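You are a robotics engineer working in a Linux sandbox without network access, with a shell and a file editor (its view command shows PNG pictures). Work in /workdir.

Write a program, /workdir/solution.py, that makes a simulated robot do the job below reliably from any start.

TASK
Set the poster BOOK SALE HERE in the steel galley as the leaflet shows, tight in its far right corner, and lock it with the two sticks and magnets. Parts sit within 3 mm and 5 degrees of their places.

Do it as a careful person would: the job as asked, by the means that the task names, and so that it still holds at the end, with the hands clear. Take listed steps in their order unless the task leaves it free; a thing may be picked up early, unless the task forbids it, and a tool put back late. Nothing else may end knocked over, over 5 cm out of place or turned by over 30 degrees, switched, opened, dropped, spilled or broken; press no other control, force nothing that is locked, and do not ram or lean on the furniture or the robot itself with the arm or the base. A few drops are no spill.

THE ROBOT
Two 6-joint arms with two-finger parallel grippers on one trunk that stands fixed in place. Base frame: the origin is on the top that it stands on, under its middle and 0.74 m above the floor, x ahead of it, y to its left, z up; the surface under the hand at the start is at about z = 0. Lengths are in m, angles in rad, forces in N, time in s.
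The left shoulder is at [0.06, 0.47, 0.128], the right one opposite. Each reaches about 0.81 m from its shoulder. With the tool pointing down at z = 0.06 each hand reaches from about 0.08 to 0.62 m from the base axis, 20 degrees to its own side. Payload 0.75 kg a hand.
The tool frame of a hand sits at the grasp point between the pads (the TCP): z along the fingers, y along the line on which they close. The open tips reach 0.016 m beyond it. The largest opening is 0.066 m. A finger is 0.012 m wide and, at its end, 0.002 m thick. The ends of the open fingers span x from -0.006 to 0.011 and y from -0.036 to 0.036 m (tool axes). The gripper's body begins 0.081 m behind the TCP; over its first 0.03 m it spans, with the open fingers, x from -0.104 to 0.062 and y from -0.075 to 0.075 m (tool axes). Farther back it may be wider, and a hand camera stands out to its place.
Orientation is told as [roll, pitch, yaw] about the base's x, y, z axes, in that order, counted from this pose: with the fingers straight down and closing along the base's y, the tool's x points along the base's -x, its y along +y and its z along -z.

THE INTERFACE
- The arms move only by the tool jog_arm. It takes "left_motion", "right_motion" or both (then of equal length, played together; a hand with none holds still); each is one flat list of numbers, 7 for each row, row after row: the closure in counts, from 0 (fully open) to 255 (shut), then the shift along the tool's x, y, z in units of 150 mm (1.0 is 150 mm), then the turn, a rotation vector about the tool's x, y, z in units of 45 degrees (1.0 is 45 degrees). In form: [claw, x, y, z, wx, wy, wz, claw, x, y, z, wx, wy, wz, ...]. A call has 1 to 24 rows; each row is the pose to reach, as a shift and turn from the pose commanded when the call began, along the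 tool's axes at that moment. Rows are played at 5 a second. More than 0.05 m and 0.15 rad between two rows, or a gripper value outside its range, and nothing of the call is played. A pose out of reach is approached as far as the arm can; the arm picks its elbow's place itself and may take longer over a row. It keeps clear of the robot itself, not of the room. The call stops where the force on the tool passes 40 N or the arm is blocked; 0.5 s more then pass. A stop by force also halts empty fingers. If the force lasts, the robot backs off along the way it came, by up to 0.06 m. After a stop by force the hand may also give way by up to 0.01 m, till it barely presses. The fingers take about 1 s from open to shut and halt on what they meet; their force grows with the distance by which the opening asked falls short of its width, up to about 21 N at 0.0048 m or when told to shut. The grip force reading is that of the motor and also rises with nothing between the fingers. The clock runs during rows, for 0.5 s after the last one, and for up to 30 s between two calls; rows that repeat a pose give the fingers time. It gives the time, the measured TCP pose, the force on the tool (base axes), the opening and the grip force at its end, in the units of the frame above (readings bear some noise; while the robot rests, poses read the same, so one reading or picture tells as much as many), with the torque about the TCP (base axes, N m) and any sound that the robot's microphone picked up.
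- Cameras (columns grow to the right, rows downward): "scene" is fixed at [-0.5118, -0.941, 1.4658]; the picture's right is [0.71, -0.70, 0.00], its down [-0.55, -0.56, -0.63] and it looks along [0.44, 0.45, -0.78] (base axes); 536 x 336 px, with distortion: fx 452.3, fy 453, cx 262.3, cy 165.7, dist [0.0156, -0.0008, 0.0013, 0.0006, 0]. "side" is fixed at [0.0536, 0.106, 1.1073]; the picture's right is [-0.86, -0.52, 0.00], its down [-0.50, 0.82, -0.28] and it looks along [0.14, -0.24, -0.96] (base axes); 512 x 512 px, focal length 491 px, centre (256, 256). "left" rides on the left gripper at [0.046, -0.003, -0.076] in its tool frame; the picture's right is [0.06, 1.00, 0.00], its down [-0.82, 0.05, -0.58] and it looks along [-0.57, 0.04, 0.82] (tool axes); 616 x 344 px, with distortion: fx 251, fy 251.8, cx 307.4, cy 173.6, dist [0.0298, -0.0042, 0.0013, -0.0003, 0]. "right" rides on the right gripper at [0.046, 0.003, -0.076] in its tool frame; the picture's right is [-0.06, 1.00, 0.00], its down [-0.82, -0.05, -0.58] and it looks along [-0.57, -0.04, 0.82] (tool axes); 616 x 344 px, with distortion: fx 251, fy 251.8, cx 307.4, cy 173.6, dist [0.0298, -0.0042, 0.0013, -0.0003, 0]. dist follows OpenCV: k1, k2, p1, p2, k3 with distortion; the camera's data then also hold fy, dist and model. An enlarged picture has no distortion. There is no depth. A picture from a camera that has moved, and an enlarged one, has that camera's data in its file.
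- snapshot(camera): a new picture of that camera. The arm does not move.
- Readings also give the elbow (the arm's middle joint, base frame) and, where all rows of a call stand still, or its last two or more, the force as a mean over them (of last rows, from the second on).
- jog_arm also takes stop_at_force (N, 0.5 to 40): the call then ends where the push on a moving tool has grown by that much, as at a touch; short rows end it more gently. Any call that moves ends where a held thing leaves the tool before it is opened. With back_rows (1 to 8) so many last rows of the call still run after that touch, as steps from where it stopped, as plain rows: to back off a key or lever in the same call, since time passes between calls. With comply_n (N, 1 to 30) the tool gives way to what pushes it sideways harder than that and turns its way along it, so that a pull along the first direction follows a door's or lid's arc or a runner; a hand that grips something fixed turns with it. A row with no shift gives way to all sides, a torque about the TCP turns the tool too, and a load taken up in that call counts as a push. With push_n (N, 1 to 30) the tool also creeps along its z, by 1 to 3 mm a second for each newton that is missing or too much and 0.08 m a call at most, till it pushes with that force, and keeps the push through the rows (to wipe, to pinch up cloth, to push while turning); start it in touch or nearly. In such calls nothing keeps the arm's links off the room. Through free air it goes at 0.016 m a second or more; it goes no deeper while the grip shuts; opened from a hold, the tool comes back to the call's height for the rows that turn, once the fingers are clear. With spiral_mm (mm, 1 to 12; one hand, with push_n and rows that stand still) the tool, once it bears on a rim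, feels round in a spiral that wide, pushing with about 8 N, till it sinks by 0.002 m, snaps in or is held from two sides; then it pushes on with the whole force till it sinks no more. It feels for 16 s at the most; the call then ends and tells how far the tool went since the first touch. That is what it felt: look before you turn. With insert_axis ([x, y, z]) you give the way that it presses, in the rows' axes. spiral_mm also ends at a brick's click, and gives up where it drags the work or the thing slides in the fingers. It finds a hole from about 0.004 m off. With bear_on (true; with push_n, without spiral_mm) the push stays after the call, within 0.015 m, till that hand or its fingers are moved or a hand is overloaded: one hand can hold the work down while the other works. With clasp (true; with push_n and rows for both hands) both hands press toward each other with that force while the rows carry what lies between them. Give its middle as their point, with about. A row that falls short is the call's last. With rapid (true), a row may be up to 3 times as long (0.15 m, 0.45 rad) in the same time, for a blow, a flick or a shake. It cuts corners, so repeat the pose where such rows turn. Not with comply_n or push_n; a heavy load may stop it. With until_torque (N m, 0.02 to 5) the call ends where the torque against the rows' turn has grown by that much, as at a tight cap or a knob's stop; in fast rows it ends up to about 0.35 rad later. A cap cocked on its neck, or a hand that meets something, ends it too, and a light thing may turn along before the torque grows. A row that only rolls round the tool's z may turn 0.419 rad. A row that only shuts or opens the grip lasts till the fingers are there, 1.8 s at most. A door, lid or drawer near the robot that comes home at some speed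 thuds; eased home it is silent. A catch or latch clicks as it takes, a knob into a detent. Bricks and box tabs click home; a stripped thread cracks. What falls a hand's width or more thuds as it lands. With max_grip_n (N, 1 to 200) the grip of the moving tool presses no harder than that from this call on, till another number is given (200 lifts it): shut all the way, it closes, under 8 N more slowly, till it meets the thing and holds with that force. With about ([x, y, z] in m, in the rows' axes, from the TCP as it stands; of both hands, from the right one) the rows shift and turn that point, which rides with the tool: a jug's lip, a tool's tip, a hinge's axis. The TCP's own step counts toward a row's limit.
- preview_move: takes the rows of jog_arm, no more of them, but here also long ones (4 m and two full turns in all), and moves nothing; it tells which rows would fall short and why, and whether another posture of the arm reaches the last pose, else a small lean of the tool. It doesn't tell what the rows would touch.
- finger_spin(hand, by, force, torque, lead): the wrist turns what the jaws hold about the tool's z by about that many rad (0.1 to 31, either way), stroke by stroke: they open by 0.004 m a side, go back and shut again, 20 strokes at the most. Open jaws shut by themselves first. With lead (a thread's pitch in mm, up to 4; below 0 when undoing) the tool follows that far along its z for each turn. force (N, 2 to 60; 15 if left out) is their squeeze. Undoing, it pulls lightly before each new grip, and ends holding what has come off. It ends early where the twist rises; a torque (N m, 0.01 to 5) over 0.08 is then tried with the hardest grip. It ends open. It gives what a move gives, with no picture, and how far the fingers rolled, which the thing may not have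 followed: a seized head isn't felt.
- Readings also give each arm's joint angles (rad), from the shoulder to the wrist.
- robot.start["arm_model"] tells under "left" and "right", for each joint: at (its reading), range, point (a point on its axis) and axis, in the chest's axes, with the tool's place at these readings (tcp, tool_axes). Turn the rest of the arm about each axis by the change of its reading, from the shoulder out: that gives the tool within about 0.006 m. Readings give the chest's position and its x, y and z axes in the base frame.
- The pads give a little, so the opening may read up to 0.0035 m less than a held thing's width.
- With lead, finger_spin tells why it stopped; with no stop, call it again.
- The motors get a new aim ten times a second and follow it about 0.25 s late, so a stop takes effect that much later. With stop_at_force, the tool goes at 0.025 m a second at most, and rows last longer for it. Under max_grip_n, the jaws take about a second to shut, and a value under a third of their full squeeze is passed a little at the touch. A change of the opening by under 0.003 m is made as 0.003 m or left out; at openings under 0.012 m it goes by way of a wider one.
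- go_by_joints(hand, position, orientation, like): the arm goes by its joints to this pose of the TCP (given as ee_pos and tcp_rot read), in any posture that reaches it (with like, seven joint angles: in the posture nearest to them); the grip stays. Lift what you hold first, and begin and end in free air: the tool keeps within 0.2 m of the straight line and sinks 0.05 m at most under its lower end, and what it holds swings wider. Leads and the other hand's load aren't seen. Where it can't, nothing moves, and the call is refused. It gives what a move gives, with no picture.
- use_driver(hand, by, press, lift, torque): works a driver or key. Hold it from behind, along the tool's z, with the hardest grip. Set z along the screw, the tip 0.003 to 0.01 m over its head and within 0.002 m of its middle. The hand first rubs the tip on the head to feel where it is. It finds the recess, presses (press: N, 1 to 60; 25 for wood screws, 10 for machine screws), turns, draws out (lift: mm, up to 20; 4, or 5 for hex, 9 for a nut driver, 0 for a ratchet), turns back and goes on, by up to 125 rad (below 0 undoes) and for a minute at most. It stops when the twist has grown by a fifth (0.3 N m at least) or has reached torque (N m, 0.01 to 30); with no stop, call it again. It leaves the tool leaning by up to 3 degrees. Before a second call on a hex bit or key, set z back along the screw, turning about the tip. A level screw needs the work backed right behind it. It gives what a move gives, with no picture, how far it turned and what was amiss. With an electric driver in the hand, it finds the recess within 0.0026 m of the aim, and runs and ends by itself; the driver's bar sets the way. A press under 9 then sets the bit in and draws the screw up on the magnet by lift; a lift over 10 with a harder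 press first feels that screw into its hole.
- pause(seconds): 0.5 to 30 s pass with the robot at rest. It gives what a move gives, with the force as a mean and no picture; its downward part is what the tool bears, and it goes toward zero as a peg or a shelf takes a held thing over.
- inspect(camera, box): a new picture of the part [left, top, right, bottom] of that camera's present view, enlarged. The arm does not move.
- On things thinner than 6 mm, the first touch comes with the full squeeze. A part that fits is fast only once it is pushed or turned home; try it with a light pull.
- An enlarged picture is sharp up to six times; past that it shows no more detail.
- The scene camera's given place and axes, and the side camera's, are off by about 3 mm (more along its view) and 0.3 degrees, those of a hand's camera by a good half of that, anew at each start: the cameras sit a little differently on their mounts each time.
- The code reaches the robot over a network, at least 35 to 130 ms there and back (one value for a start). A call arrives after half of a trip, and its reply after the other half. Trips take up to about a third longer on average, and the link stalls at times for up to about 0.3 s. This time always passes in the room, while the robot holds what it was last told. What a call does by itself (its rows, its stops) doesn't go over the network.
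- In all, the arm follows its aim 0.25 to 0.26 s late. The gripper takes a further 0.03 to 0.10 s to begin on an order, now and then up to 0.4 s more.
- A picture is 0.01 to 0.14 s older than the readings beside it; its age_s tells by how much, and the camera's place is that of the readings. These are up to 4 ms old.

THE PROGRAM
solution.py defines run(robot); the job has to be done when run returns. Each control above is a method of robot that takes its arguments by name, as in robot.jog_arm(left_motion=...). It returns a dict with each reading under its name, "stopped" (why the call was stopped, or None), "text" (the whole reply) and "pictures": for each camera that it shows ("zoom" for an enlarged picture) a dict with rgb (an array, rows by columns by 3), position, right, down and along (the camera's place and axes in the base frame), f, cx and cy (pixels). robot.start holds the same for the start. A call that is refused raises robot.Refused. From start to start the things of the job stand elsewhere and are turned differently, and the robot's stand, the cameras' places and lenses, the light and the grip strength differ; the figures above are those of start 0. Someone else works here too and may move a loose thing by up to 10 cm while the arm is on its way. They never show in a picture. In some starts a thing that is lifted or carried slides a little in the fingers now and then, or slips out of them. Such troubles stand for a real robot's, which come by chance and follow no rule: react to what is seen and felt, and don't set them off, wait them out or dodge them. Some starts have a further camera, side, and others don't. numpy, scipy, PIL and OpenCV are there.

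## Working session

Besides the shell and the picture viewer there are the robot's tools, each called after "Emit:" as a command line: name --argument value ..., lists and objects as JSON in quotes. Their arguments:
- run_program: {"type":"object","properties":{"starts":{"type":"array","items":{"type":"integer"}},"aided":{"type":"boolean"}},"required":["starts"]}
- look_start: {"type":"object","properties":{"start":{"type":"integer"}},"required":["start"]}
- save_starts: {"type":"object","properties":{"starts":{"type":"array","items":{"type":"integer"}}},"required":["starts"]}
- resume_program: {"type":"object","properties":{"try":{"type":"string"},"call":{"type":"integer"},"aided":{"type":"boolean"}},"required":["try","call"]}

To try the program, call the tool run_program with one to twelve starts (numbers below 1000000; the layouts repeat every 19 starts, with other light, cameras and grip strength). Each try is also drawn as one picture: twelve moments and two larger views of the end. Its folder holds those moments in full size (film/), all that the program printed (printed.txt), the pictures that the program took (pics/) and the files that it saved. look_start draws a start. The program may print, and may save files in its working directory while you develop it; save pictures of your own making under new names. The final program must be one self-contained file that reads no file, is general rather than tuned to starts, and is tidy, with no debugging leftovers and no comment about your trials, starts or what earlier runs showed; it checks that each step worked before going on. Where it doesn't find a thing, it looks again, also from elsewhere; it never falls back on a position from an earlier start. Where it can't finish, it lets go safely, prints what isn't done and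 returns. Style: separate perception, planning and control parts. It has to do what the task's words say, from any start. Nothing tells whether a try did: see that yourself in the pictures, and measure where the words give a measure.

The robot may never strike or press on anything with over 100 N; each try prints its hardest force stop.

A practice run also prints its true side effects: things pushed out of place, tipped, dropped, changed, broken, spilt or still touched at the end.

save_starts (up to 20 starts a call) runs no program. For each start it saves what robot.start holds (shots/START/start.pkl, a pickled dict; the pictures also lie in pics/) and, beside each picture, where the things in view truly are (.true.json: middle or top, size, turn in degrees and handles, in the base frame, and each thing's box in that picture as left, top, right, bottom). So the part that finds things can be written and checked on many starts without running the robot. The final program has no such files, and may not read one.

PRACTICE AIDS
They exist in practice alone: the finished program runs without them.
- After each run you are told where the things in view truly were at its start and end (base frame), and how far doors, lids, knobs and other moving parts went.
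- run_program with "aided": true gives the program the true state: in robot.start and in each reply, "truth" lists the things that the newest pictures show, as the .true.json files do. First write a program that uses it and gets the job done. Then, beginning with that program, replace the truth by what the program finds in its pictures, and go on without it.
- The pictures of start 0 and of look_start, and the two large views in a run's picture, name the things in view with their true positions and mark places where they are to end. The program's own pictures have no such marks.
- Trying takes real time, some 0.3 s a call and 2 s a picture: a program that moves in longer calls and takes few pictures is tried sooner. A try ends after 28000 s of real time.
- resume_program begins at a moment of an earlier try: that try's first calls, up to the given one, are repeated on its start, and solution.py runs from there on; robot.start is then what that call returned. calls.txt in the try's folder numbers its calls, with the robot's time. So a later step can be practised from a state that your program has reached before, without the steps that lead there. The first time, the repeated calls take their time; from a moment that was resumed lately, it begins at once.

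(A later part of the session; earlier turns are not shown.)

```bash
cd /workdir; cat src/4_vision.py
```

```text
# ======================================================================================
# Perception: one picture
# ======================================================================================

def camera_pose(picture):
    axes = np.array([picture["right"], picture["down"], picture["along"]]).T
    return frame(orthonormal(axes), picture["position"])


def classify(rgb):
    """Which pixels have the colour of which material."""
    r, g, b = np.moveaxis((rgb + 3) / (rgb + 3).sum(-1, keepdims=True), -1, 0)
    grey = (np.abs(g - (r + b) / 2) < 0.035) & (r - b < 0.07) & (b - r < 0.09)
    green = (g - r > 0.05) & (g - b > 0.015)
    return {STEEL: grey & ~green, BOARD: green, INK: grey,
            WOOD: (r - b > 0.085) & (r - g < 0.15) & (b > 0.16),
            RED: (r - g > 0.2) & (g - b < 0.035),
            BROWN: (g < 0.326) & (r - g > 0.07) & (r - g < 0.3) & (g - b > 0.025),
            BLUE: b - r > 0.18,
            YELLOW: (b < 0.175) & (r - g < 0.14) & (g - b > 0.18)}


def colour_gains(pictures):
    """The gains of red, green and blue that give the green board its own colour in a camera's pictures."""
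    rgb = np.vstack([cv2.resize(picture["rgb"].astype(np.float32), None, fx=0.25, fy=0.25,
                                interpolation=cv2.INTER_AREA).reshape(-1, 3) for picture in pictures]) + 3
    shares = rgb / rgb.sum(1, keepdims=True)
    green = (norm(shares - CHROMA[BOARD], axis=1) < 0.08) & (shares[:, 1] > 0.365) & (rgb[:, 1] > 50)
    return CHROMA[BOARD] / np.median(shares[green], 0) if green.mean() > 0.02 else np.ones(3)


class View:
    """A hand camera's picture, its pose T, and the part of it that the fingers leave free."""

    def __init__(self, picture, model, gap):
        self.rgb = cv2.GaussianBlur(picture["rgb"] * np.float32(model.gains), (0, 0), 0.7)
        self.focal = np.array([picture["f"], picture.get("fy", picture["f"])])
        self.centre = np.array([picture["cx"], picture["cy"]]) - 0.5
        self.distortion = np.array(picture.get("dist", np.zeros(5)), float)
        self.size = np.array(self.rgb.shape[1::-1])
        self.T = model.mount
        self.free = np.ones(self.rgb.shape[:2], np.uint8)
        for rings in on_both_fingers(FINGER_RINGS, gap):
            for i in range(len(rings) - 1):
                hull = self.outline(rings[i:i + 2].reshape(-1, 3))
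                cv2.fillConvexPoly(self.free, hull, 0)
                cv2.polylines(self.free, [hull], True, 0, 6 if i == 0 else 16)

    @property
    def eye(self):
        return self.T[:3, 3]

    def project(self, points):
        local = (np.asarray(points) - self.eye) @ self.T[:3, :3]
        depth = np.maximum(local[..., 2], 1e-3)
        x, y = np.clip(local[..., 0] / depth, -2.5, 2.5), np.clip(local[..., 1] / depth, -2.5, 2.5)
        k1, k2, p1, p2 = self.distortion[:4]
        r2 = x * x + y * y
        k = 1 + r2 * (k1 + r2 * k2)
        return np.stack([x * k + 2 * p1 * x * y + p2 * (r2 + 2 * x * x),
                         y * k + 2 * p2 * x * y + p1 * (r2 + 2 * y * y)], -1) * self.focal + self.centre

    def on_level(self, pixels, z):
        """Where the rays through these pixels meet the height z."""
        K = np.array([[self.focal[0], 0, self.centre[0]], [0, self.focal[1], self.centre[1]], [0, 0, 1]])
        xy = cv2.undistortPoints(np.asarray(pixels, float).reshape(-1, 1, 2), K, self.distortion).reshape(-1, 2)
        rays = np.c_[xy, np.ones(len(xy))] @ self.T[:3, :3].T
        return self.eye + rays * (z - self.eye[2]) / np.minimum(rays[:, 2:], -1e-3)

    def sample(self, pixels):
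        pixels = pixels.astype(np.float32)
        return cv2.remap(self.rgb, pixels[..., 0], pixels[..., 1], cv2.INTER_LINEAR)

    def sees(self, pixels, margin=3):
        inside = ((pixels >= margin) & (pixels < self.size - 1 - margin)).all(-1)
        index = np.where(inside[..., None], pixels + 0.5, 0).astype(int)
        return inside & (self.free[index[..., 1], index[..., 0]] > 0)

    def pixels_per_mm(self, point):
        return self.focal[0] * MM / norm(point - self.eye)

    def outline(self, points):
        return cv2.convexHull(self.project(points).round().astype(np.int32))

    def silhouette(self, bodies):
        mask = np.zeros_like(self.free)
        for body in bodies:
            for corners in body.corners().reshape(-1, 8, 3):
                if ((corners - self.eye) @ self.T[:3, 2]).min() > 0.02:
                    cv2.fillConvexPoly(mask, self.outline(corners), 1)
        return mask

    def share_seen(self, body, others=()):
        """How much of the body's upper half lies in the picture, hidden neither by the fingers nor by others."""
        points = apply(body.T, body.shape.edges[::5, 0])
        points = points[points[:, 2] > points[:, 2].min() + 0.4 * np.ptp(points[:, 2])]
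        seen = self.sees(self.project(points))
        reach = 1 - 3 * MM / norm(points - self.eye, axis=1)
        return np.mean(seen & (cast_rays(self.eye, points, others)[0] > reach)) if seen.any() else 0.0

    def sharpness(self, point):
        """Pixels per mm on a level surface, in its most foreshortened direction."""
        return self.pixels_per_mm(point) * max(unit(self.eye - point)[2], 0.05)

    def colour_share(self, body, others):
        """How much of what should show of the body has the colour that it should."""
        points = apply(body.T, body.shape.core)
        pixels = self.project(points)
        far, material, _ = cast_rays(self.eye, points, [body])
        seen = self.sees(pixels) & (far < cast_rays(self.eye, points, others)[0]) & (material != STEEL)
        colours = classify(self.sample(pixels[None])[0])
        return sum((colours[each] & seen & (material == each)).sum() for each in colours) / max(seen.sum(), 1)

    def from_above(self, z, cell, region=(-0.04, 0.64, -0.68, 0.68)):
        """The picture laid out on the height z: points, their colours, and which of them are seen."""
        x, y = np.meshgrid(np.arange(*region[:2], cell), np.arange(*region[2:], cell), indexing="ij")
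        points = np.stack([x, y, np.full_like(x, z)], -1)
        pixels, rays = self.project(points), unit(points - self.eye)
        seen = self.sees(pixels, 1) & (rays @ self.T[:3, 2] > 0.2) & (rays[..., 2] < -0.5)
        return points, self.sample(pixels), seen


def cast_rays(eye, points, bodies):
    """The first box on each ray: how far it is (1 at the point), its material, and the z of its face's normal."""
    rays = (points - eye).astype(np.float32)
    far, material, up = np.full(len(rays), 9.0), np.full(len(rays), TABLE), np.ones(len(rays))
    for body in bodies:
        R = body.T[:3, :3]
        origin, local = (eye - body.centre) @ R, (rays @ R.astype(np.float32)).T
        inverse = 1 / np.where(np.abs(local) < 1e-9, 1e-9, local)
        for (low, high), colour in body.shape.faces:
            a, b = (low - origin)[:, None] * inverse, (high - origin)[:, None] * inverse
            entries = np.minimum(a, b)
            entry = entries.max(0)
            hit = np.flatnonzero((entry < np.maximum(a, b).min(0)) & (entry < far) & (entry > 0))
            axis = entries[:, hit].argmax(0)
            far[hit], material[hit] = entry[hit], colour
            up[hit] = -np.sign(inverse[axis, hit]) * R[2, axis]
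        for rise in np.array([3, 2, 1, 0.1]) * MM if body.shape.letter else ():
            entry = (body.shape.boxes[0, 1, 2] + rise - origin[2]) * inverse[2]
            hit = (entry < far) & (entry > 0) & body.shape.inked(origin[:2, None] + entry * local[:2])
            far[hit], material[hit] = entry[hit], INK
    return far, material, up


def clearance(part, others, portion=...):
    """How far the part, or a portion of its core, could sink till it met something; below zero if it lies too deep."""
    points = apply(part.T, part.shape.core[portion])
    far = cast_rays(part.centre + 4 * EZ, points, others)[0]
    return min(4 * (far.min() - 1), points[:, 2].min()) - SKIN


def expected_edges(view, bodies, others):
    """The bodies' edge samples that should show, with the material and facing inside and outside of each."""
    columns = []
    for i, body in enumerate(bodies):
        edges = body.shape.edges @ body.T[:3, :3].T
        edges[:, 0] += body.centre
        facing = np.einsum("nij,nj->ni", edges[:, 2:], unit(view.eye - edges[:, 0]))
        rim = (facing[:, 0] > 0) != (facing[:, 1] > 0)
        k = np.where(body.shape.is_ink, rim, facing.max(1) > 0.03) & view.sees(view.project(edges[:, 0]))
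        columns.append((np.full(k.sum(), i), edges[k], rim[k], body.shape.is_ink[k]))
    owner, edges, rim, ink = (np.concatenate(column) for column in zip(*columns))
    points = edges[:, 0]
    outward = unit(np.cross(points - view.eye, edges[:, 1]))
    outward *= np.where((outward * (edges[:, 2] + edges[:, 3])).sum(1) < 0, -1, 1)[:, None]
    distance = norm(points - view.eye, axis=1)
    step = np.clip(1.8 * distance / view.focal[0], 0.5 * MM, 1.5 * MM)
    beside = np.vstack([points - step[:, None] * outward, points + step[:, None] * outward])
    far, material, up = (a.reshape(2, -1) for a in cast_rays(view.eye, beside, [*bodies, *others]))
    depth = (far - 1) * distance
    own = np.array([body.shape.material for body in bodies])[owner]
    flush = (material[0] == material[1]) & (np.abs(up[0] - up[1]) < 0.5) & (np.abs(depth[0] - depth[1]) < 5 * MM)
    k = (depth.max(0) > -2 * step - MM) & (material[0] == np.where(ink, INK, own))
    k &= np.where((material == INK).any(0), (material == WOOD).any(0), True)
    k &= ~(flush & (rim | (up[0] > 0.5)))
    points, pixels = points[k], view.project(points[k])
    along = unit(view.project(points + 1e-4 * edges[k, 1]) - pixels)
    across = np.c_[-along[:, 1], along[:, 0]]
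    across *= np.sign((across * (view.project(points + 1e-4 * outward[k]) - pixels)).sum(1))[:, None]
    lengthwise = np.array([body.T[:3, 0] for body in bodies])[owner[k]]
    return SimpleNamespace(owner=owner[k], points=points, pixels=pixels, along=along, across=across,
                           material=material[:, k], up=up[:, k], is_end=np.abs((lengthwise * edges[k, 1]).sum(1)) < 0.5)


def match_edges(view, edges, reach):
    """For each expected edge, the four likeliest steps of colour across it: their distances and weights."""
    steps = np.arange(-int(reach) - 3, int(reach) + 4)
    line = edges.pixels[:, None] + steps[None, :, None] * edges.across[:, None]
    rgb = np.mean([view.sample(line + side * edges.along[:, None]) for side in (-1.3, 0, 1.3)], 0) + 4
    seen = view.sees(line, 1)
    light = rgb.sum(2)
    chroma = rgb / light[..., None]
    inner, outer = CHROMA[edges.material]
    change = chroma[:, 4:] - chroma[:, :-4]
    toward = (change * unit(outer - inner)[:, None]).sum(2)
    by_colour = np.clip(toward / (0.35 * norm(outer - inner, axis=1)[:, None] + 0.004), 0, 1)
    by_colour *= toward > 0.6 * norm(change, axis=2)

    # Where both sides have much the same colour, the brightness tells: tops are brighter than sides, and ink is dark.
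    same, ink, up = edges.material[0] == edges.material[1], edges.material == INK, edges.up
    plain = same | np.isin(edges.material, (WOOD, TABLE)).all(0)
    sign = np.where(np.abs(up[0] - up[1]) > 0.5, np.sign(up[1] - up[0]), -1 * (same & (up[0] > 0.5)))
    sign = np.where(ink.any(0), 1.0 * ink[0] - ink[1], sign * (same | ~plain) * (edges.material[0] != RED))[:, None]
    brighter = (light[:, 4:] - light[:, :-4]) / (light[:, 4:] + light[:, :-4])
    brighter = np.where(sign == 0, np.abs(brighter), sign * brighter)
    stray = np.maximum(norm(chroma[:, 4:] - outer[:, None], axis=2) * ~ink[1, :, None],
                       norm(chroma[:, :-4] - inner[:, None], axis=2) * ~ink[0, :, None])
    allowed = 0.05 + 0.35 * norm(np.where(ink[0, :, None], outer, inner) - 1 / 3, axis=1)[:, None]
    by_light = np.clip(brighter / np.where(plain, 0.06, 0.15)[:, None], 0, 1) * np.clip(2 - 1.3 * stray / allowed, 0, 1)
    by_light *= (plain | np.isin(edges.material, (WOOD, INK, BROWN)).all(0))[:, None]
    by_colour *= ~(plain | ink.any(0))[:, None]

    fitting = np.maximum(by_light, by_colour) * (seen[:, :-4] & seen[:, 4:])
    slope = norm(rgb[:, 3:-1] - rgb[:, 1:-3], axis=2)
    before, here, after = slope[:, :-2], slope[:, 1:-1], slope[:, 2:]
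    weight = ((here >= before) & (here > after)) * fitting[:, 1:-1] * here / (here + 10)
    fraction = np.clip(0.5 * (before - after) / np.minimum(before - 2 * here + after, -1e-6), -1, 1)
    best = np.argsort(-weight, axis=1)[:, :4]
    return (np.take_along_axis(steps[3:-3] + fraction, best, 1), np.take_along_axis(weight, best, 1),
            np.where(plain, 0.5, 1.0))


def fit(view, bodies, others, reaches, prior=None, means=None):
    """Moves the camera and the bodies onto the picture's edges, searching so many pixels far in turn.

    prior is the joint covariance of the camera's and the bodies' poses about their means; without
    it the camera stays. Gives the joint covariance after the fit, and for each body how many edge
    samples show, what share of them was found, and how many of those lie at its ends.
    """
    things = [view, *bodies]
    means = means or [thing.T for thing in things]
    if prior is None:
        prior = block_diag(1e-14 * np.eye(6), *[body.cov for body in bodies])
    information = stiffness = np.linalg.inv(prior)
    count = found = ends = np.zeros(len(bodies))
    for reach in reaches:
        edges = expected_edges(view, bodies, others)
        if len(edges.owner) == 0:
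            break
        distances, weights, trust = match_edges(view, edges, reach)
        slope = np.stack([((view.project(edges.points + 1e-5 * axis) - edges.pixels) * edges.across).sum(1) / 1e-5
                          for axis in np.eye(3)], 1)
        J = np.zeros((len(slope), len(prior)))
        J[:, :6] = -np.c_[slope, np.cross(edges.points - view.eye, slope)]
        for i, body in enumerate(bodies):
            k = edges.owner == i
            J[k, 6 * i + 6:6 * i + 12] = np.c_[slope[k], np.cross(edges.points[k] - body.centre, slope[k])]
        pull = stiffness @ np.concatenate([offset(thing.T, mean) for thing, mean in zip(things, means)])
        change = np.zeros(len(prior))
        for width in np.geomspace(max(reach / 2, 0.8), max(reach / 8, 0.6), 6):
            likely = weights * np.exp(-0.5 * ((distances - (J @ change)[:, None]) / width) ** 2)
            total = likely.sum(1)
            weight = trust * total / (total + 0.1) / (1 + 0.25 * width ** 2)
            information = stiffness + (J.T * weight) @ J
            aim = (likely * distances).sum(1) / np.maximum(total, 1e-9)
            change = np.linalg.solve(information, J.T @ (weight * aim) - pull)
        for thing, part in zip(things, change.reshape(-1, 6)):
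            thing.T = moved(thing.T, part)
        hit = (np.minimum(2 * weights, 1) * np.exp(-0.5 * (distances - (J @ change)[:, None]) ** 2)).max(1)
        count, found, ends = (np.bincount(edges.owner, trust * w, len(bodies)) for w in (1, hit, hit * edges.is_end))
< truncated lines 264-266 >
...t=count, score=found / np.maximum(count, 1e-9), ends=ends)


def measure_mount(views):
    """The shift of the camera in the tool frame that puts the open fingers' outlines where they show."""
    back = np.arange(2, 28, 2.0)[:, None]
    outer, inner = np.array([0.196, 0.458, -1]), np.array([-0.344, 0.092, -1])
    points = np.vstack([[7.36, 5.27, 16] + back * outer, [-1.68, 0, 16] + back * inner]) * MM
    directions = np.repeat([outer, inner], len(back), 0)
    is_outer = np.tile(np.arange(len(points)) < len(back), 2)
    steps, shifts = np.arange(-14, 14.1, 0.25), []
    for view, gap in views:
        at = np.vstack(on_both_fingers(points, gap))
        pixels = view.project(at)
        along = unit(view.project(np.vstack(on_both_fingers(points + 1e-4 * directions, gap))) - pixels)
        across = np.c_[-along[:, 1], along[:, 0]]
        across *= np.where(is_outer, -np.sign(across[:, 1]), -np.sign(across[:, 0] * at[:, 1]))[:, None]
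        light = view.sample(pixels[:, None] + steps[None, :, None] * across[:, None]).sum(2)
        rise = np.maximum(light[:, 4:] - light[:, :-4], 0)
        contrast = rise / (light[:, 4:] + light[:, :-4] + 30)
        near = rise ** 2 * (np.abs(np.arange(rise.shape[1]) - contrast.argmax(1)[:, None]) <= 8)
        distance = near @ steps[2:-2] / np.maximum(near.sum(1), 1e-9)
        J = np.stack([((view.project(at - 1e-5 * axis) - pixels) * across).sum(1) / 1e-5 for axis in np.eye(3)], 1)
        weight = clear = 1.0 * (contrast.max(1) > 0.1)
        for _ in range(10):
            shift = np.linalg.solve((J.T * weight) @ J + 1e4 * np.eye(3), J.T @ (weight * distance))
            weight = clear / (1 + ((distance - J @ shift) / 0.5) ** 2)
        shifts.append(shift)
    return np.median(shifts, 0)


def find_galley(views):
    """The rough pose of the grey tray on the green board, and how well it fits there."""
    cell, evidence = 4 * MM, 0.0
    for view in views:
        points, rgb, seen = view.from_above(FLOOR_Z + 4 * MM, cell)
        colours = classify(rgb)
        evidence = evidence + seen * (1.0 * colours[STEEL] - colours[BOARD])
    evidence = np.clip(evidence, -1, 1).astype(np.float32)
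    grid = np.stack(np.meshgrid(*[np.arange(-42, 43) * cell] * 2, indexing="ij"), -1)
    half = np.array([DEPTH + WALL, WIDTH + 2 * WALL]) * MM / 2
    best = (-np.inf, None)
    for yaw in np.arange(-21, 22, 3) * DEG:
        outside = (np.abs(grid @ expm(yaw * EZ)[:2, :2]) - half).max(-1)
        pattern = np.where(outside < 0, 1.0, -2.0 * (outside < 24 * MM)).astype(np.float32)
        match = cv2.GaussianBlur(cv2.filter2D(evidence, -1, pattern, borderType=cv2.BORDER_CONSTANT), (0, 0), 1)
        i, j = np.unravel_index(match.argmax(), match.shape)
        if match[i, j] > best[0]:
            corner = frame(p=[half[0] - WALL * MM, WALL * MM - half[1], 0])
            best = (match[i, j], planar([*points[i, j, :2], FLOOR_Z], yaw) @ corner)
    return best[1], best[0] / np.abs(pattern).sum()


class LetterReader:
    """Reads a block's letter by correlation with every letter at every turn."""

    CELL, HALF, TURNS = 1.5, 17, 36

    def __init__(self):
        face = [np.array([(-14.5, -20.5), (14.5, -20.5), (14.5, 20.5), (-14.5, 20.5)])]
        self.turns = np.arange(self.TURNS) * 2 * np.pi / self.TURNS
        self.faces = np.array([self._paint(face, turn).ravel() for turn in self.turns])
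        letters = -np.array([[cv2.GaussianBlur(self._paint(glyph_rings(letter), turn), (0, 0), 0.7).ravel()
                              for letter in GLYPHS] for turn in self.turns])
        faces = self.faces[:, None]
        letters -= (letters * faces).sum(2, keepdims=True) / faces.sum(2, keepdims=True)
        self.letters = letters * faces / np.sqrt((letters ** 2 * faces).sum(2, keepdims=True))

    def _paint(self, rings, turn):
        return paint([ring @ expm(turn * EZ)[:2, :2].T for ring in rings], self.CELL, self.HALF)

    def read(self, view, block, slack):
        """(correlation, letter, pose), best first, for a block whose face lies within slack cells of this one's."""
        ticks = np.arange(-self.HALF - slack, self.HALF + slack + 1) * self.CELL * MM
        x, y = np.meshgrid(ticks, ticks)
        pixels = view.project(apply(block, np.stack([x, y, np.full_like(x, 10 * MM)], -1)))
        seen = view.sees(pixels, 1)
        if seen.sum() < 100:
            return []
        woodiness = view.sample(pixels) @ WOODINESS
        woodiness = np.where(seen, woodiness - woodiness[seen].mean(), 0)
        side = 2 * self.HALF + 1
        windows = np.lib.stride_tricks.sliding_window_view(woodiness, (side, side)).reshape(-1, side * side)
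        area = self.faces.sum(1)
        energy = windows ** 2 @ self.faces.T - (windows @ self.faces.T) ** 2 / area + 40 * area
        match = (windows @ self.letters.reshape(-1, side * side).T).reshape(len(windows), self.TURNS, -1)
        match /= np.sqrt(energy)[..., None]
        readings = []
        for i, letter in enumerate(GLYPHS):
            best = match[..., i].max(0).argmax()
            for turn in (best, (best + self.TURNS // 2) % self.TURNS):
                window = match[:, turn, i].argmax()
                row, column = np.array(divmod(window, 2 * slack + 1)) - slack
                pose = block @ planar(np.array([column, row, 0]) * self.CELL * MM, self.turns[turn])
                readings.append((match[window, turn, i], letter, pose))
        return sorted(readings, key=lambda reading: -reading[0])

    def correlation(self, view, block):
        return max((match for match, letter, pose in self.read(view, block.T, 0)
                    if letter == block.kind and pose[:3, 0] @ block.T[:3, 0] > 0.99), default=0.0)


READER = LetterReader()


def fit_alone(view, body, others, within=4):
    """Fits one body, searching so many mm far, and notes its score; tells how much was found of its ends."""
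    scale = view.pixels_per_mm(body.centre)
    result = fit(view, [body], others, (3 + within * scale, 2 + within * scale / 2, 3))
    body.cov, body.score = result.covs[0], result.score[0]
    return result.ends[0]


def find_blocks(view, known, others):
    """The blocks with their letter up that are not among the known bodies."""
    points, rgb, seen = view.from_above(27 * MM, 2 * MM)
    colours, woodiness = classify(rgb), rgb @ WOODINESS
    dark = woodiness < 0.7 * cv2.morphologyEx(woodiness, cv2.MORPH_CLOSE, np.ones((5, 5), np.uint8))
    ink, wood = ((mask & seen).astype(np.uint8)
                 for mask in (colours[INK] | (colours[WOOD] & dark), colours[WOOD] & ~dark))
    ink &= 1 - cv2.morphologyEx(ink, cv2.MORPH_OPEN, np.ones((9, 9), np.uint8))
    disc = cv2.getStructuringElement(cv2.MORPH_ELLIPSE, (19, 19)).astype(np.float32)
    ink, wood = (cv2.filter2D(mask.astype(np.float32), -1, disc / disc.sum()) for mask in (ink, wood))
    blocky = np.minimum(ink, 1.5 * wood) + 0.3 * np.minimum(ink + wood, 1) * (ink > 0.1)
    blocky = cv2.GaussianBlur(blocky, (0, 0), 2)
    peaks = (blocky == cv2.dilate(blocky, np.ones((11, 11)))) & (blocky > 0.33) & seen
    found = []
    for point in points[peaks][np.argsort(-blocky[peaks])]:
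        if any(body.shape.letter and norm((body.centre - point)[:2]) < 0.022 for body in known + found):
            continue
        block = identify_block(view, point - 10 * MM * EZ, known + others + found)
        if block:
            found.append(block)
    return found


def identify_block(view, point, others):
    readings = READER.read(view, frame(p=point), 7)
    if not readings or readings[0][0] < 0.35:
        return None
    if readings[0][0] < 0.72:
        face = apply(readings[0][2], 10 * MM * EZ)
        for azimuth in np.arange(6) * np.pi / 3:
            R = expm(0.35 * np.array([np.cos(azimuth), np.sin(azimuth), 0]))
            readings += READER.read(view, frame(R, face - 10 * MM * R[:, 2]), 3)[:4]
        readings.sort(key=lambda reading: -reading[0])
    best, merit = None, 1.25
    for match, letter, pose in readings[:4]:
        if match < max(0.5, readings[0][0] - 0.12):
            break
        block = Body(letter, pose, spread(8, 10, 12, 8))
        fit_alone(view, block, others)
        match = READER.correlation(view, block)
        whole = view.share_seen(block, others) > 0.8 and view.colour_share(block, others) > 0.5
        if whole and min(match, block.score) > 0.55 and match + block.score > merit:
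            best, merit = block, match + block.score
    return best


def slide_to_ends(view, body, others, within):
    """Slides a bar along itself to where its colour is; tells whether it had to."""
    half, up = body.shape.size[0] / 2, np.abs(body.T[2, :3]).argmax()
    top = body.centre + body.T[:3, up] * np.sign(body.T[2, up]) * body.shape.size[up] / 2
    run = np.arange(-half - within, half + within, MM)
    points = top + run[:, None] * body.T[:3, 0]
    pixels = view.project(points)
    seen = view.sees(pixels, 1) & (cast_rays(view.eye, points, others)[0] > 0.98)
    seen &= (np.abs(run) < half) | (cast_rays(view.eye, points, [body])[0] > 8)
    weight = np.minimum(norm(np.gradient(pixels, axis=0), axis=1), 2)
    evidence = seen * weight * (2.0 * classify(view.sample(pixels[None])[0])[body.shape.material] - 1)
    covered = np.convolve(evidence, np.ones(round(2 * half / MM)), "valid")
    shifts = (np.arange(len(covered)) - len(covered) // 2) * MM
    best = (covered - 50 * np.abs(shifts)).argmax()
    if covered[best] < covered[len(covered) // 2] + 6:
        return False
    along = np.r_[body.T[:3, 0], 0, 0, 0]
    body.T, body.cov = shifted(body.T, shifts[best] * along[:3]), body.cov + np.outer(along, along) * (4 * MM) ** 2
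    return True


def find_coloured(view, known, others):
    """The strips, sticks and magnets that are not among the known bodies."""
    colours, found = classify(view.rgb), []
    unexplained = view.free & (1 - cv2.dilate(view.silhouette(known), np.ones((7, 7), np.uint8)))
    for kind in ("side stick", "foot stick", "strip", "magnet"):
        coloured = colours[SHAPES[kind].material] & (view.free > 0)
        mask = cv2.morphologyEx(coloured & unexplained, cv2.MORPH_OPEN, np.ones((3, 3), np.uint8))
        for points in patches(view, mask, kind):
            body = identify_patch(view, kind, points, coloured, known + others + found)
            if body and not any(other.kind == kind and overlap(other, body) for other in found):
                found.append(body)
    return found


def find_tumbled(view, letter, known, board):
    """Blocks, sought where edges show on what should be bare ground; one that shows no letter is taken for this."""
    columns, rows = np.meshgrid(np.arange(1, view.size[0], 3), np.arange(1, view.size[1], 3))
    ground = view.on_level(np.c_[columns.ravel(), rows.ravel()], 0)
    _, material, up = cast_rays(view.eye, ground, known)
    label = np.where(np.isin(material, (TABLE, BOARD, STEEL)) & (up > 0.5), material + 1, 0)
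    near_board = (np.abs(apply(inv(board.T), ground)) < BOARD_SHAPE.size / 2 + 10 * MM)[:, :2].all(1)
    near_robot = (norm(ground[:, None, :2] - COLUMNS[:, :2], axis=2) < COLUMNS[:, 2] + 8 * MM).any(1)
    label[(norm(ground - view.eye, axis=1) > 0.33) | near_robot | (near_board & (material == TABLE))] = 0
    label = cv2.resize(label.reshape(rows.shape).astype(np.uint8), tuple(view.size), interpolation=cv2.INTER_NEAREST)
    label, square = label * view.free, np.ones((9, 9), np.uint8)
    bare = (cv2.erode(label, square) == cv2.dilate(label, square)) & (label > 0)
    slope = norm(np.gradient(view.rgb, axis=(0, 1)), axis=(0, 3)) / (norm(view.rgb, axis=2) + 40)
    edges = cv2.morphologyEx(((slope > 0.035) & bare).astype(np.uint8), cv2.MORPH_CLOSE, np.ones((13, 13), np.uint8))
    mask = np.zeros_like(edges)
    for contour in cv2.findContours(edges, cv2.RETR_EXTERNAL, cv2.CHAIN_APPROX_SIMPLE)[0]:
        cv2.fillConvexPoly(mask, cv2.convexHull(contour), 1)
    blocks = [identify_block(view, points.mean(0), known) or identify_patch(view, letter, points, mask > 0, known)
              for points in patches(view, mask, letter)]
    return [block for block in blocks if block and view.sharpness(block.centre) > 0.7]


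def patches(view, mask, kind):
    """The mask's patches that are about as large as such a part, each as points at its height."""
    count, labels = cv2.connectedComponents(mask)
    for label in range(1, count):
        pixels = np.argwhere(labels == label)[:, ::-1]
        if len(pixels) >= 60:
            points = view.on_level(pixels[::1 + len(pixels) // 400], 17 * MM)
            scale = view.pixels_per_mm(points.mean(0))
            if scale > 0.45 and 0.3 < len(pixels) * (MM / scale) ** 2 / np.prod(SHAPES[kind].size[:2]) < 8:
                yield points


def overlap(a, b):
    return (np.abs(apply(inv(a.T), b.centre)) < a.shape.size / 2 + [0, 4 * MM, 15 * MM]).all()


def identify_patch(view, kind, points, mask, others):
    """The part of that kind, lying any way, that best explains a patch; a block only with its letter not up."""
    shape, middle = SHAPES[kind], points.mean(0)
    direction = np.linalg.svd(points[:, :2] - middle[:2], full_matrices=False)[2][0]
    if shape.is_bar:
        ups, turns = [EZ, EY], [0]
    elif shape.letter:
        ups, turns = shape.ups[shape.ups[:, 2] < 0.9], np.arange(12) * np.pi / 6
    else:
        ups, turns = shape.ups, np.arange(6) * np.pi / 6
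    ticks = np.linspace(-0.6, 0.6, 45) * shape.size.max()
    grid = middle + np.array([(x, y, 0) for x in ticks for y in ticks if np.hypot(x, y) < ticks[-1]])
    grid = grid[view.sees(view.project(grid))]
    columns, rows = view.project(grid).round().astype(int).T
    marked = mask[rows, columns]

    def drawn(body):
        return ~np.isin(cast_rays(view.eye, grid, [body])[1], (TABLE, STEEL))

    def agreement(body):
        return (drawn(body) & marked).sum() / max((drawn(body) | marked).sum(), 1)

    guesses = []
    for up, turn in itertools.product(ups, turns):
        R = expm((np.arctan2(direction[1], direction[0]) + turn) * EZ) @ turn_toward(up, EZ)
        body = Body(kind, frame(R, middle), spread(8, 6, 6, 10))
        if shape.is_bar:
            slide_to_ends(view, body, others, 50 * MM)
        elif drawn(body).any():
            body.T = shifted(body.T, middle - grid[drawn(body)].mean(0))
        guesses.append(body)
    best, merit = None, 1.1
    for body in sorted(guesses, key=agreement, reverse=True)[:24 if shape.letter else 10]:
        fit_alone(view, body, others, 5)
        total = body.score + agreement(body) + 0.05 * (not body.is_tumbled)
        total -= np.clip(abs(clearance(body, others)) / (40 * MM) - 0.1, 0, 0.2) * (not shape.is_bar)
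        if shape.letter:
            total += view.colour_share(body, others) - 1
        if body.score > 0.45 and total > merit and view.share_seen(body, others) > (0.45 if shape.is_bar else 0.8):
            best, merit = body, total
    return best
```

```bash
cd /workdir; cat src/5_scene.py; cat build.py
```

```text
# ======================================================================================
# Perception: the scene, from many pictures
# ======================================================================================

@dataclass
class Shot:
    """A hand camera's picture, with the joint readings and the finger gap that go with it."""
    picture: dict
    model: ArmModel
    q: np.ndarray
    gap: float

    def view(self):
        view = View(self.picture, self.model, self.gap)
        view.T = self.model.true_pose(self.q) @ self.model.mount
        return view


class Scene:
    """What is known of the galley, the board, the leaflet and the loose parts."""

    def __init__(self):
        self.galley = self.board = None
        self.leaflet = []
        self.parts = []
        self.lost = []  # parts that have left their places and have not been found again
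        self.wanted = None  # the kind of part that is being searched for

    def set_galley(self, T):
        self.galley = Body("galley", T, shape=GALLEY)
        self.board = Body("board", T @ BOARD_FROM_GALLEY, shape=BOARD_SHAPE)

    def chocks(self):
        return Body("chocks", self.galley.T, shape=CHOCKS)

    def fixtures(self):
        return [self.galley, self.chocks(), self.board]

    def obstacles(self, *but):
        fixed = [self.galley, self.chocks(), *self.leaflet] if self.galley else []
        return fixed + [part for part in self.parts if part not in but]

    def level(self, points, margin=0.0):
        """The height of the ground under points; the board and the galley count margin wider."""
        on_board = (np.abs(apply(inv(self.board.T), points)[..., :2]) < BOARD_SHAPE.size[:2] / 2 + margin).all(-1)
        return np.where(self.in_galley(points, margin), FLOOR_Z, np.where(on_board, BOARD_Z, 0.0))

    def in_galley(self, points, margin=0.0):
        local = apply(inv(self.galley.T), points)[..., :2] - np.array([-DEPTH, WIDTH]) * MM / 2
        return (np.abs(local) < np.array([DEPTH, WIDTH]) * MM / 2 + margin).all(-1)

    def around(self, *but):
        return [part for part in self.parts if part not in but] + self.fixtures()

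    def clashes(self, part, others):
        """Whether the part would have to reach into another one or into the galley's wall."""
        points = apply(part.T, part.shape.core)
        return any(other.distance(points) < -1.5 * MM for other in others
                   if other is self.galley or (other in self.parts and norm(other.centre - part.centre) < 0.15))

    def laid_flat(self, part):
        """The part's pose set square on the ground, if it nearly is so and all on one level; else None."""
        T = part.squared()
        corners = apply(T, part.shape.corners)
        levels = np.r_[self.level(corners, 2 * MM), self.level(corners, -2 * MM)]
        if self.in_galley(part.centre, -3 * MM) and self.in_galley(corners, 3 * MM).all():
            levels = np.array([FLOOR_Z])
        elif part.shape.is_bar and not self.level(corners, -2 * MM).any():
            levels = np.zeros(1)
        sink = corners[:, 2].min() - levels[0]
        doubt = np.sqrt(np.diag(part.cov))
        lift = np.abs((part.corners() - corners)[:, 2]).max()
        if np.ptp(levels) == 0 and abs(sink) < 2.5 * MM + 2 * doubt[2] and lift < 2.5 * MM + doubt[2]:
            return shifted(T, -sink * EZ)
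        return None

    def expectation(self, part):
        """Where a part is expected in a new picture: mean and covariance."""
        flat = self.laid_flat(part)
        if flat is None:
            return part.T, part.cov + spread(1, 1, 1, 1)
        keep, drift = np.array([1, 1, 0, 0, 0, 1]), 0.15 if self.in_galley(part.centre) else 1
        return flat, part.cov * np.outer(keep, keep) + spread(drift, 0.2, 0.4, drift)

    def disturb(self, points):
        """Notes that the hand has worked at these points, so that the parts about them may have shifted."""
        for part in self.parts:
            distance = norm(part.corners()[:, None] - points, axis=2).min()
            shift = 1.5 if distance < 0.04 else 0.5 * (distance < 0.2)
            part.cov = part.cov + spread(shift, 0, 0, shift)

    def doubt_everything(self):
        for part in self.parts:
            part.cov = part.cov + spread(2, 0, 0, 2)

    def observe(self, view, hints=()):
        """Fits the camera and the parts in its view; drops parts that are gone and adds new ones."""
        shares = {part: view.share_seen(part, self.around(part)) for part in self.parts
                  if view.pixels_per_mm(part.centre) > 0.6}
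        shares = {part: share for part, share in shares.items() if share > 0.2}
        for part in self._track(view, shares):
            sharpness = view.sharpness(part.centre)
            if sharpness > min(0.6, 0.9 * part.sharpest) and shares[part] > 0.5:
                self._check(view, part, shares[part])
                part.sharpest = max(part.sharpest, sharpness)
        self.discover(view, hints)
        for part in self.parts:
            if part.shape.is_bar and part.T[2, 2] < -0.5:
                part.T = part.T @ frame(expm(np.pi * EX))  # a bar is the same either way up

    def _track(self, view, shares):
        """Fits the camera and the parts together; a part follows the picture as far as that can be trusted."""
        near, fitted = list(shares), []
        expected = [self.expectation(part) for part in near]
        biases = [self._bias(view, part) / shares[part] for part in near]
        for part, (mean, _) in zip(near, expected):
            part.T = mean
        galley, board = (Body(body.kind, body.T, shape=body.shape) for body in (self.galley, self.board))
        prior = block_diag(spread(2, 2, 0.3, 0.3), spread(0.01, 0.01, 0.01, 0.01), spread(1, 0.1, 0.01, 0.2),
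                           *[cov + bias for (_, cov), bias in zip(expected, biases)])
        rest = [part for part in self.parts if part not in near] + [self.chocks()]
        result = fit(view, [galley, board, *near], rest, (12, 8, 5, 3), prior)
        for i, (part, (mean, cov), bias) in enumerate(zip(near, expected, biases), 2):
            change, part.score = offset(part.T, mean), result.score[i]
            gain = cov @ np.linalg.inv(cov + bias) * np.clip(4 * part.score - 1.6, 0, 1)
            if part.score > 0.65 and change @ np.linalg.solve(cov + bias, change) > 16:
                part.cov = result.covs[i] + bias
            else:
                part.T, part.cov = moved(mean, gain @ change), cov - gain @ (cov + bias - result.covs[i]) @ gain.T
            if result.count[i] > 15:
                fitted.append(part)
        return fitted

    @staticmethod
    def _bias(view, part):
        """How far off one picture may put a part."""
        return spread(1, 0.1, 0.1, 1) * 0.2 / view.sharpness(part.centre) ** 3

    def _check(self, view, part, share):
        """Makes sure that a part in clear view is where, what and which way up it is thought to be."""
        others, flat = self.around(part), self.laid_flat(part) is not None
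        slack = 0.15 * (flat and self.in_galley(part.centre))  # close neighbours blur a part's edges
        if part.score < 0.7 - slack or not flat:
            self._seek(view, part, others)
        legible = part.shape.letter and not part.is_tumbled
        if part.score < 0.5:
            likeness = READER.correlation(view, part) if legible else view.colour_share(part, others) - 0.15
            likeness *= bool(legible or part.shape.is_bar or slack)
            if part.score < 0.5 - slack and likeness < 0.6 - slack:
                self.lose(part)
        elif part.shape.letter and part.is_tumbled:
            if identify_block(view, part.centre, others):
                self.lose(part)
        elif legible:
            if share > 0.8 and view.sharpness(part.centre) > 0.9:
                self._proofread(view, part)
                if part.kind in ("S", "H") and not self.in_galley(part.centre):
                    self._weigh(view, part, part.T @ planar((0, 0, 0), np.pi), others)
        elif part.shape.is_bar:
            kept, slid = (Body(part.kind, part.T, self.expectation(part)[1]) for _ in range(2))
            if slide_to_ends(view, slid, others, 60 * MM) and not self.clashes(slid, others):
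                if fit_alone(view, slid, others, 1) > 1.5 * fit_alone(view, kept, others, 1) + 1.5:
                    part.adopt(slid)
            if part.belief < 2:
                self._weigh(view, part, self._rolled(part), others)

    def _seek(self, view, part, others):
        """Searches farther for the part's pose."""
        free = Body(part.kind, part.T, spread(6, 8, 10, 8))
        fit_alone(view, free, others, 5)
        starts = [free.T, part.T, self._rolled(part)] if part.shape.is_bar else [free.T]
        best = max((self.rested(view, Body(part.kind, T), others) for T in starts),
                   key=lambda way: self._merit(way, others))
        margin = 0.02 if self.laid_flat(part) is None else 0.2 if self.in_galley(part.centre) else 0.1
        if best.score > 0.55 and self._merit(best, others) > max(self._merit(part, others) + margin, 0.4):
            part.adopt(best)

    def _merit(self, part, others):
        """How likely a fitted pose is: lying flat is the rule, and neither hovering nor sharing room is possible."""
        merit = part.score - 0.5 * self.clashes(part, others)
        if self.laid_flat(part) is not None:
            return merit + 0.1 + 0.05 * (not part.is_tumbled)
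        misplaced = abs(clearance(part, others))
        if self.level(part.centre, 3 * MM) == 0:  # the board alone bears nothing that has its middle beside it
            misplaced = max(misplaced, clearance(part, [other for other in others if other is not self.board]))
        for end in (1, -1) if part.shape.is_bar else ():  # a bar is borne on both sides of its middle
            misplaced = max(misplaced, clearance(part, others, end * part.shape.core[:, 0] > -15 * MM))
        return merit - np.clip(misplaced / (20 * MM) - 0.1, 0, 0.3)

    def rested(self, view, part, others):
        """The part slid along its lines of sight onto the ground, flat or as it leans, whichever fits better."""
        levels = sorted({float(self.level(part.centre, margin)) for margin in (-12 * MM, 12 * MM)})
        ways = [Body(part.kind, self._projected(view, part, level), spread(4, 0.2, 0.4, 4)) for level in levels]
        for way in ways if part.shape.is_bar else ():
            slide_to_ends(view, way, others, 40 * MM)
        ray = (part.centre - view.eye) / (view.eye[2] - part.centre[2])
        ways.append(Body(part.kind, shifted(part.T, clearance(part, others) * ray), spread(4, 1.5, 5, 4)))
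        for way in ways:
            fit_alone(view, way, others, 3)
        return max(ways, key=lambda way: self._merit(way, others))

    @staticmethod
    def _projected(view, part, level):
        """The pose flat on that level in which the part would look most as it does now."""
        T, rays = part.squared(), part.corners() - view.eye
        flat = apply(T, part.shape.corners)
        heights = flat[:, 2] - flat[:, 2].min() + level
        seen = view.eye + rays * ((heights - view.eye[2]) / rays[:, 2])[:, None]
        turn = np.angle(np.vdot(*((points - points.mean(0)) @ [1, 1j, 0] for points in (flat, seen))))
        return planar(seen.mean(0), turn) @ shifted(T, -flat.mean(0))

    @staticmethod
    def _proofread(view, block):
        match, letter, pose = READER.read(view, block.T, 0)[0]
        if match > max(0.7, READER.correlation(view, block) + 0.08):
            block.kind, block.shape, block.T = letter, SHAPES[letter], pose

    def _rolled(self, bar):
        """A lying bar stood up, or a standing one laid down."""
        T = max((bar.T @ frame(expm(roll * DEG * EX)) for roll in (90, -90)), key=lambda T: T[2, 2])
        corners = apply(T, bar.shape.corners)
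        return shifted(T, (self.level(corners) - corners[:, 2]).max() * EZ)

    def _weigh(self, view, part, rival, others):
        """Gathers evidence between the part's pose and a rival one, and keeps the likelier."""
        ways = [Body(part.kind, T, spread(2, 2, 2, 1)) for T in (part.T, rival)]
        for way in ways:
            way.T, way.cov = self.expectation(way)
            fit_alone(view, way, others, 3 * part.shape.is_bar)
        if not self.clashes(ways[1], others):
            part.belief += (ways[0].score - ways[1].score) * view.pixels_per_mm(part.centre) ** 2
        if part.belief < 0:
            part.adopt(ways[1])
            part.belief = -part.belief

    def lose(self, part):
        if part in self.parts:
            self.parts.remove(part)
        self.lost.append(part)

    def discover(self, view, hints):
        """Adds the parts that show at the hinted poses, where lost parts were, or anywhere else."""
        for hint in [*hints, *self.lost]:
            if view.sharpness(hint.centre) > 0.6 and view.share_seen(hint, self.around()) > 0.5:
                self._admit(view, self.rested(view, hint, self.around()), 0.8)
        found = find_blocks(view, self.parts, self.fixtures())
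        for part in found + find_coloured(view, self.parts + found + [self.chocks()], [self.galley, self.board]):
            ways = (part, self.rested(view, part, self.around()))
            part = max(ways, key=lambda way: self._merit(way, self.around()))
            self._admit(view, part, 0.75 if self.in_galley(part.centre) else 0.45)
        letter = next((kind for kind in [part.kind for part in self.lost] + [self.wanted] if kind in GLYPHS), None)
        for block in find_tumbled(view, letter, self.around(), self.board) if letter else ():
            self._admit(view, self.rested(view, block, self.around()), 0.75)

    def _admit(self, view, part, least):
        """Adds a part whose merit is at least so high; a second sighting of a doubtful part replaces the first."""
        printed = any((np.abs(apply(inv(sheet.T), part.centre) - sheet.shape.boxes[0].mean(0))
                       < sheet.shape.size / 2 + [0, 0, 0.1]).all() for sheet in self.leaflet)
        doubles = [other for other in self.parts if other.kind == part.kind and overlap(other, part)
                   and (other.score < 0.6 or self.laid_flat(other) is None)]
        others = self.around(*doubles)
        least = max([least] + [self._merit(other, others) + 0.1 for other in doubles])
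        part.sharpest = view.sharpness(part.centre)
        if printed or part.sharpest < 0.2 or self.clashes(part, others) or self._merit(part, others) < least:
            return
        if doubles:
            doubles[0].adopt(part)
            return
        self.parts.append(part)
        alike = [other for other in self.lost if other.kind == part.kind]
        if alike:
            self.lost.remove(min(alike, key=lambda other: norm(other.centre - part.centre)))

    def measure_load(self, view, tool, load):
        """Fits the held part, whose pose is told in the tool frame, and hides it from later fits."""
        axes, others, best = block_diag(tool[:3, :3], tool[:3, :3]), self.around(), None
        for shift, turn in ((0, 0), (0, 12), (0, -12), (8, 0), (-8, 0), (0, 25), (0, -25), (0, 40), (0, -40)):
            slip = frame(expm(turn * DEG * EY), FINGERTIP + shift * MM * EX) @ frame(p=-FINGERTIP)
            doubt = np.r_[np.array([4, 0.7, 2]) * MM, np.array([1, 5 if best else 1.5, 1]) * DEG]
            body = Body(load.kind, tool @ slip @ load.T, axes @ np.diag(doubt ** 2) @ axes.T)
            if body.shape.is_bar:
                slide_to_ends(view, body, others, 20 * MM)
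            fit_alone(view, body, others, 3)
            if best is None or body.score > max(best.score + 0.15, 0.65):
                best = body
            if best.score > 0.72:
                break
        load.score = best.score
        if best.score > 0.55:
            load.T = inv(tool) @ best.T
        view.free &= 1 - cv2.dilate(view.silhouette([Body(load.kind, tool @ load.T)]), np.ones((9, 9), np.uint8))

    def find_leaflet(self, views):
        """Notes the stretch of the board's far side behind which paper stands."""
        slope = self.board.T @ frame(expm(LEAFLET_LEAN * EY), (BOARD_SHAPE.size[0] / 2 + LEAFLET_GAP, 0, -BOARD_Z))
        run = np.arange(-0.47, 0.47, 0.01)
        points = apply(slope, [[(0, y, z) for z in (0.02, 0.03, 0.04, 0.05)] for y in run])
        votes = np.zeros(len(run))
        for view in views:
            pixels = view.project(points)
            r, _, b = np.moveaxis(view.sample(pixels), -1, 0)
            seen = view.sees(pixels) & (np.abs(points[..., 1] - view.eye[1]) < 0.5 * view.eye[2])
            votes += (seen * np.where(r - b < 0.2 * r, 1, -1)).sum(1)
        paper = run[np.convolve(np.sign(votes), np.ones(7), "same") > 2]
        if len(paper):
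            box = np.array([(0, paper[0] - 0.03, 0), (0.25, paper[-1] + 0.03, 0.31)]) / MM
            self.leaflet = [Body("leaflet", slope, shape=Shape(TABLE, [box]))]


class Calibration:
    """Kalman filter over the errors of both arms' joint readings and the poses of the galley and the board."""

    PLANAR = np.eye(6)[:, [0, 1, 5]]

    def __init__(self, scene, models):
        self.scene, self.models = scene, models
        joints = np.r_[np.array([1, 1, 1, 2.5, 2.5, 2.5]) * DEG, np.full(6, 0.004)]
        self.cov = np.diag(np.r_[joints, joints, 0.03, 0.03, 0.1, 0.015, 0.015, 0.05] ** 2)
        self.cov[24:, 24:] += np.kron([[0, 1], [1, 1]], self.cov[24:27, 24:27])

    def add(self, shot, reaches, correction=np.eye(4), shifts=((0, 0),)):
        """Learns from a picture, if enough of its edges are found; gives how many are, and how many should be.

        The fit starts from the picture's pose so corrected, and from that pose shifted where it fails.
        """
        scene, model, q, view = self.scene, shot.model, shot.q, shot.view()
        first, means = 12 * self.models.index(model), [view.T, scene.galley.T, scene.board.T]
        J = model.jacobian(model.true_angles(q), view.eye)
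        H = np.zeros((18, 30))
        H[:6, first:first + 12] = np.c_[J, J * (q - model.zero)]
        H[6:, 24:] = block_diag(self.PLANAR, self.PLANAR)
        prior = H @ self.cov @ H.T + block_diag(spread(1, 1, 0.15, 0.15), *[spread(0.02, 0.02, 0.01, 0.01)] * 2)
        best = None
        for x, y in shifts:
            bodies = [Body(body.kind, body.T, shape=body.shape) for body in (scene.galley, scene.board)]
            view.T = shifted(correction @ means[0], (x * MM, y * MM, 0))
            result = fit(view, bodies, [scene.chocks(), *scene.parts], reaches, prior, means)
            result.share = result.count @ result.score / max(result.count.sum(), 40)
            result.change = np.concatenate([offset(thing.T, mean) for thing, mean in zip([view, *bodies], means)])
            best = result if best is None or result.share > best.share else best
            if best.share > 0.72:
                break
        if best.share > 0.58:
            gain = self.cov @ H.T @ np.linalg.inv(prior)
            change = gain @ best.change
            self.cov = self.cov - gain @ (prior - best.cov) @ gain.T
            for i, each in enumerate(self.models):
                each.errors = each.errors + change[12 * i:12 * i + 12]
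            scene.galley.T = moved(scene.galley.T, self.PLANAR @ change[24:27])
            scene.board.T = moved(scene.board.T, self.PLANAR @ change[27:])
        return best.count @ best.score, best.count.sum()


def calibrate(scene, surveys):
    """Learns the arms' errors and the galley's pose from each arm's shots; tells whether the result fits them."""
    models = [shots[0].model for shots in surveys]
    shifts = sorted(itertools.product((0, 16, -16), repeat=2), key=norm)
    for first in (0, 2, 3, 6):
        for model in models:
            model.errors = np.zeros(12)
        calibration, scene.galley = Calibration(scene, models), None
        for shots in surveys:
            for shot in shots[first:] + shots[:first]:
                if shot.model.errors.any():
                    calibration.add(shot, (16, 10, 6, 3, 3), shifts=shifts[:5])
                    continue
                galley, quality = find_galley([shot.view()])
                if quality > 0.3:
                    if scene.galley is None:
                        scene.set_galley(galley)
                    calibration.add(shot, (24, 16, 10, 6, 3, 3), scene.galley.T @ inv(galley), shifts)
        if all(model.errors.any() for model in models):
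            calibration = Calibration(scene, models)
            edges = [np.sum([calibration.add(shot, (6, 4, 3)) for shot in shots], 0) for shots in surveys]
            if all(found > 0.7 * expected for found, expected in edges):
                return True
    return False
import glob,sys,os
src=''.join(open(f).read() for f in sorted(glob.glob('/workdir/src/[0-9]*.py')))
open('/workdir/prog.py','w').write(src)
if len(sys.argv)>1:
    if sys.argv[1]=='final': open('/workdir/solution.py','w').write(src)
    else: open('/workdir/solution.py','w').write(src+'\n\n'+''.join(open('/workdir/dbg/'+a+'.py').read() for a in sys.argv[1:]))
```

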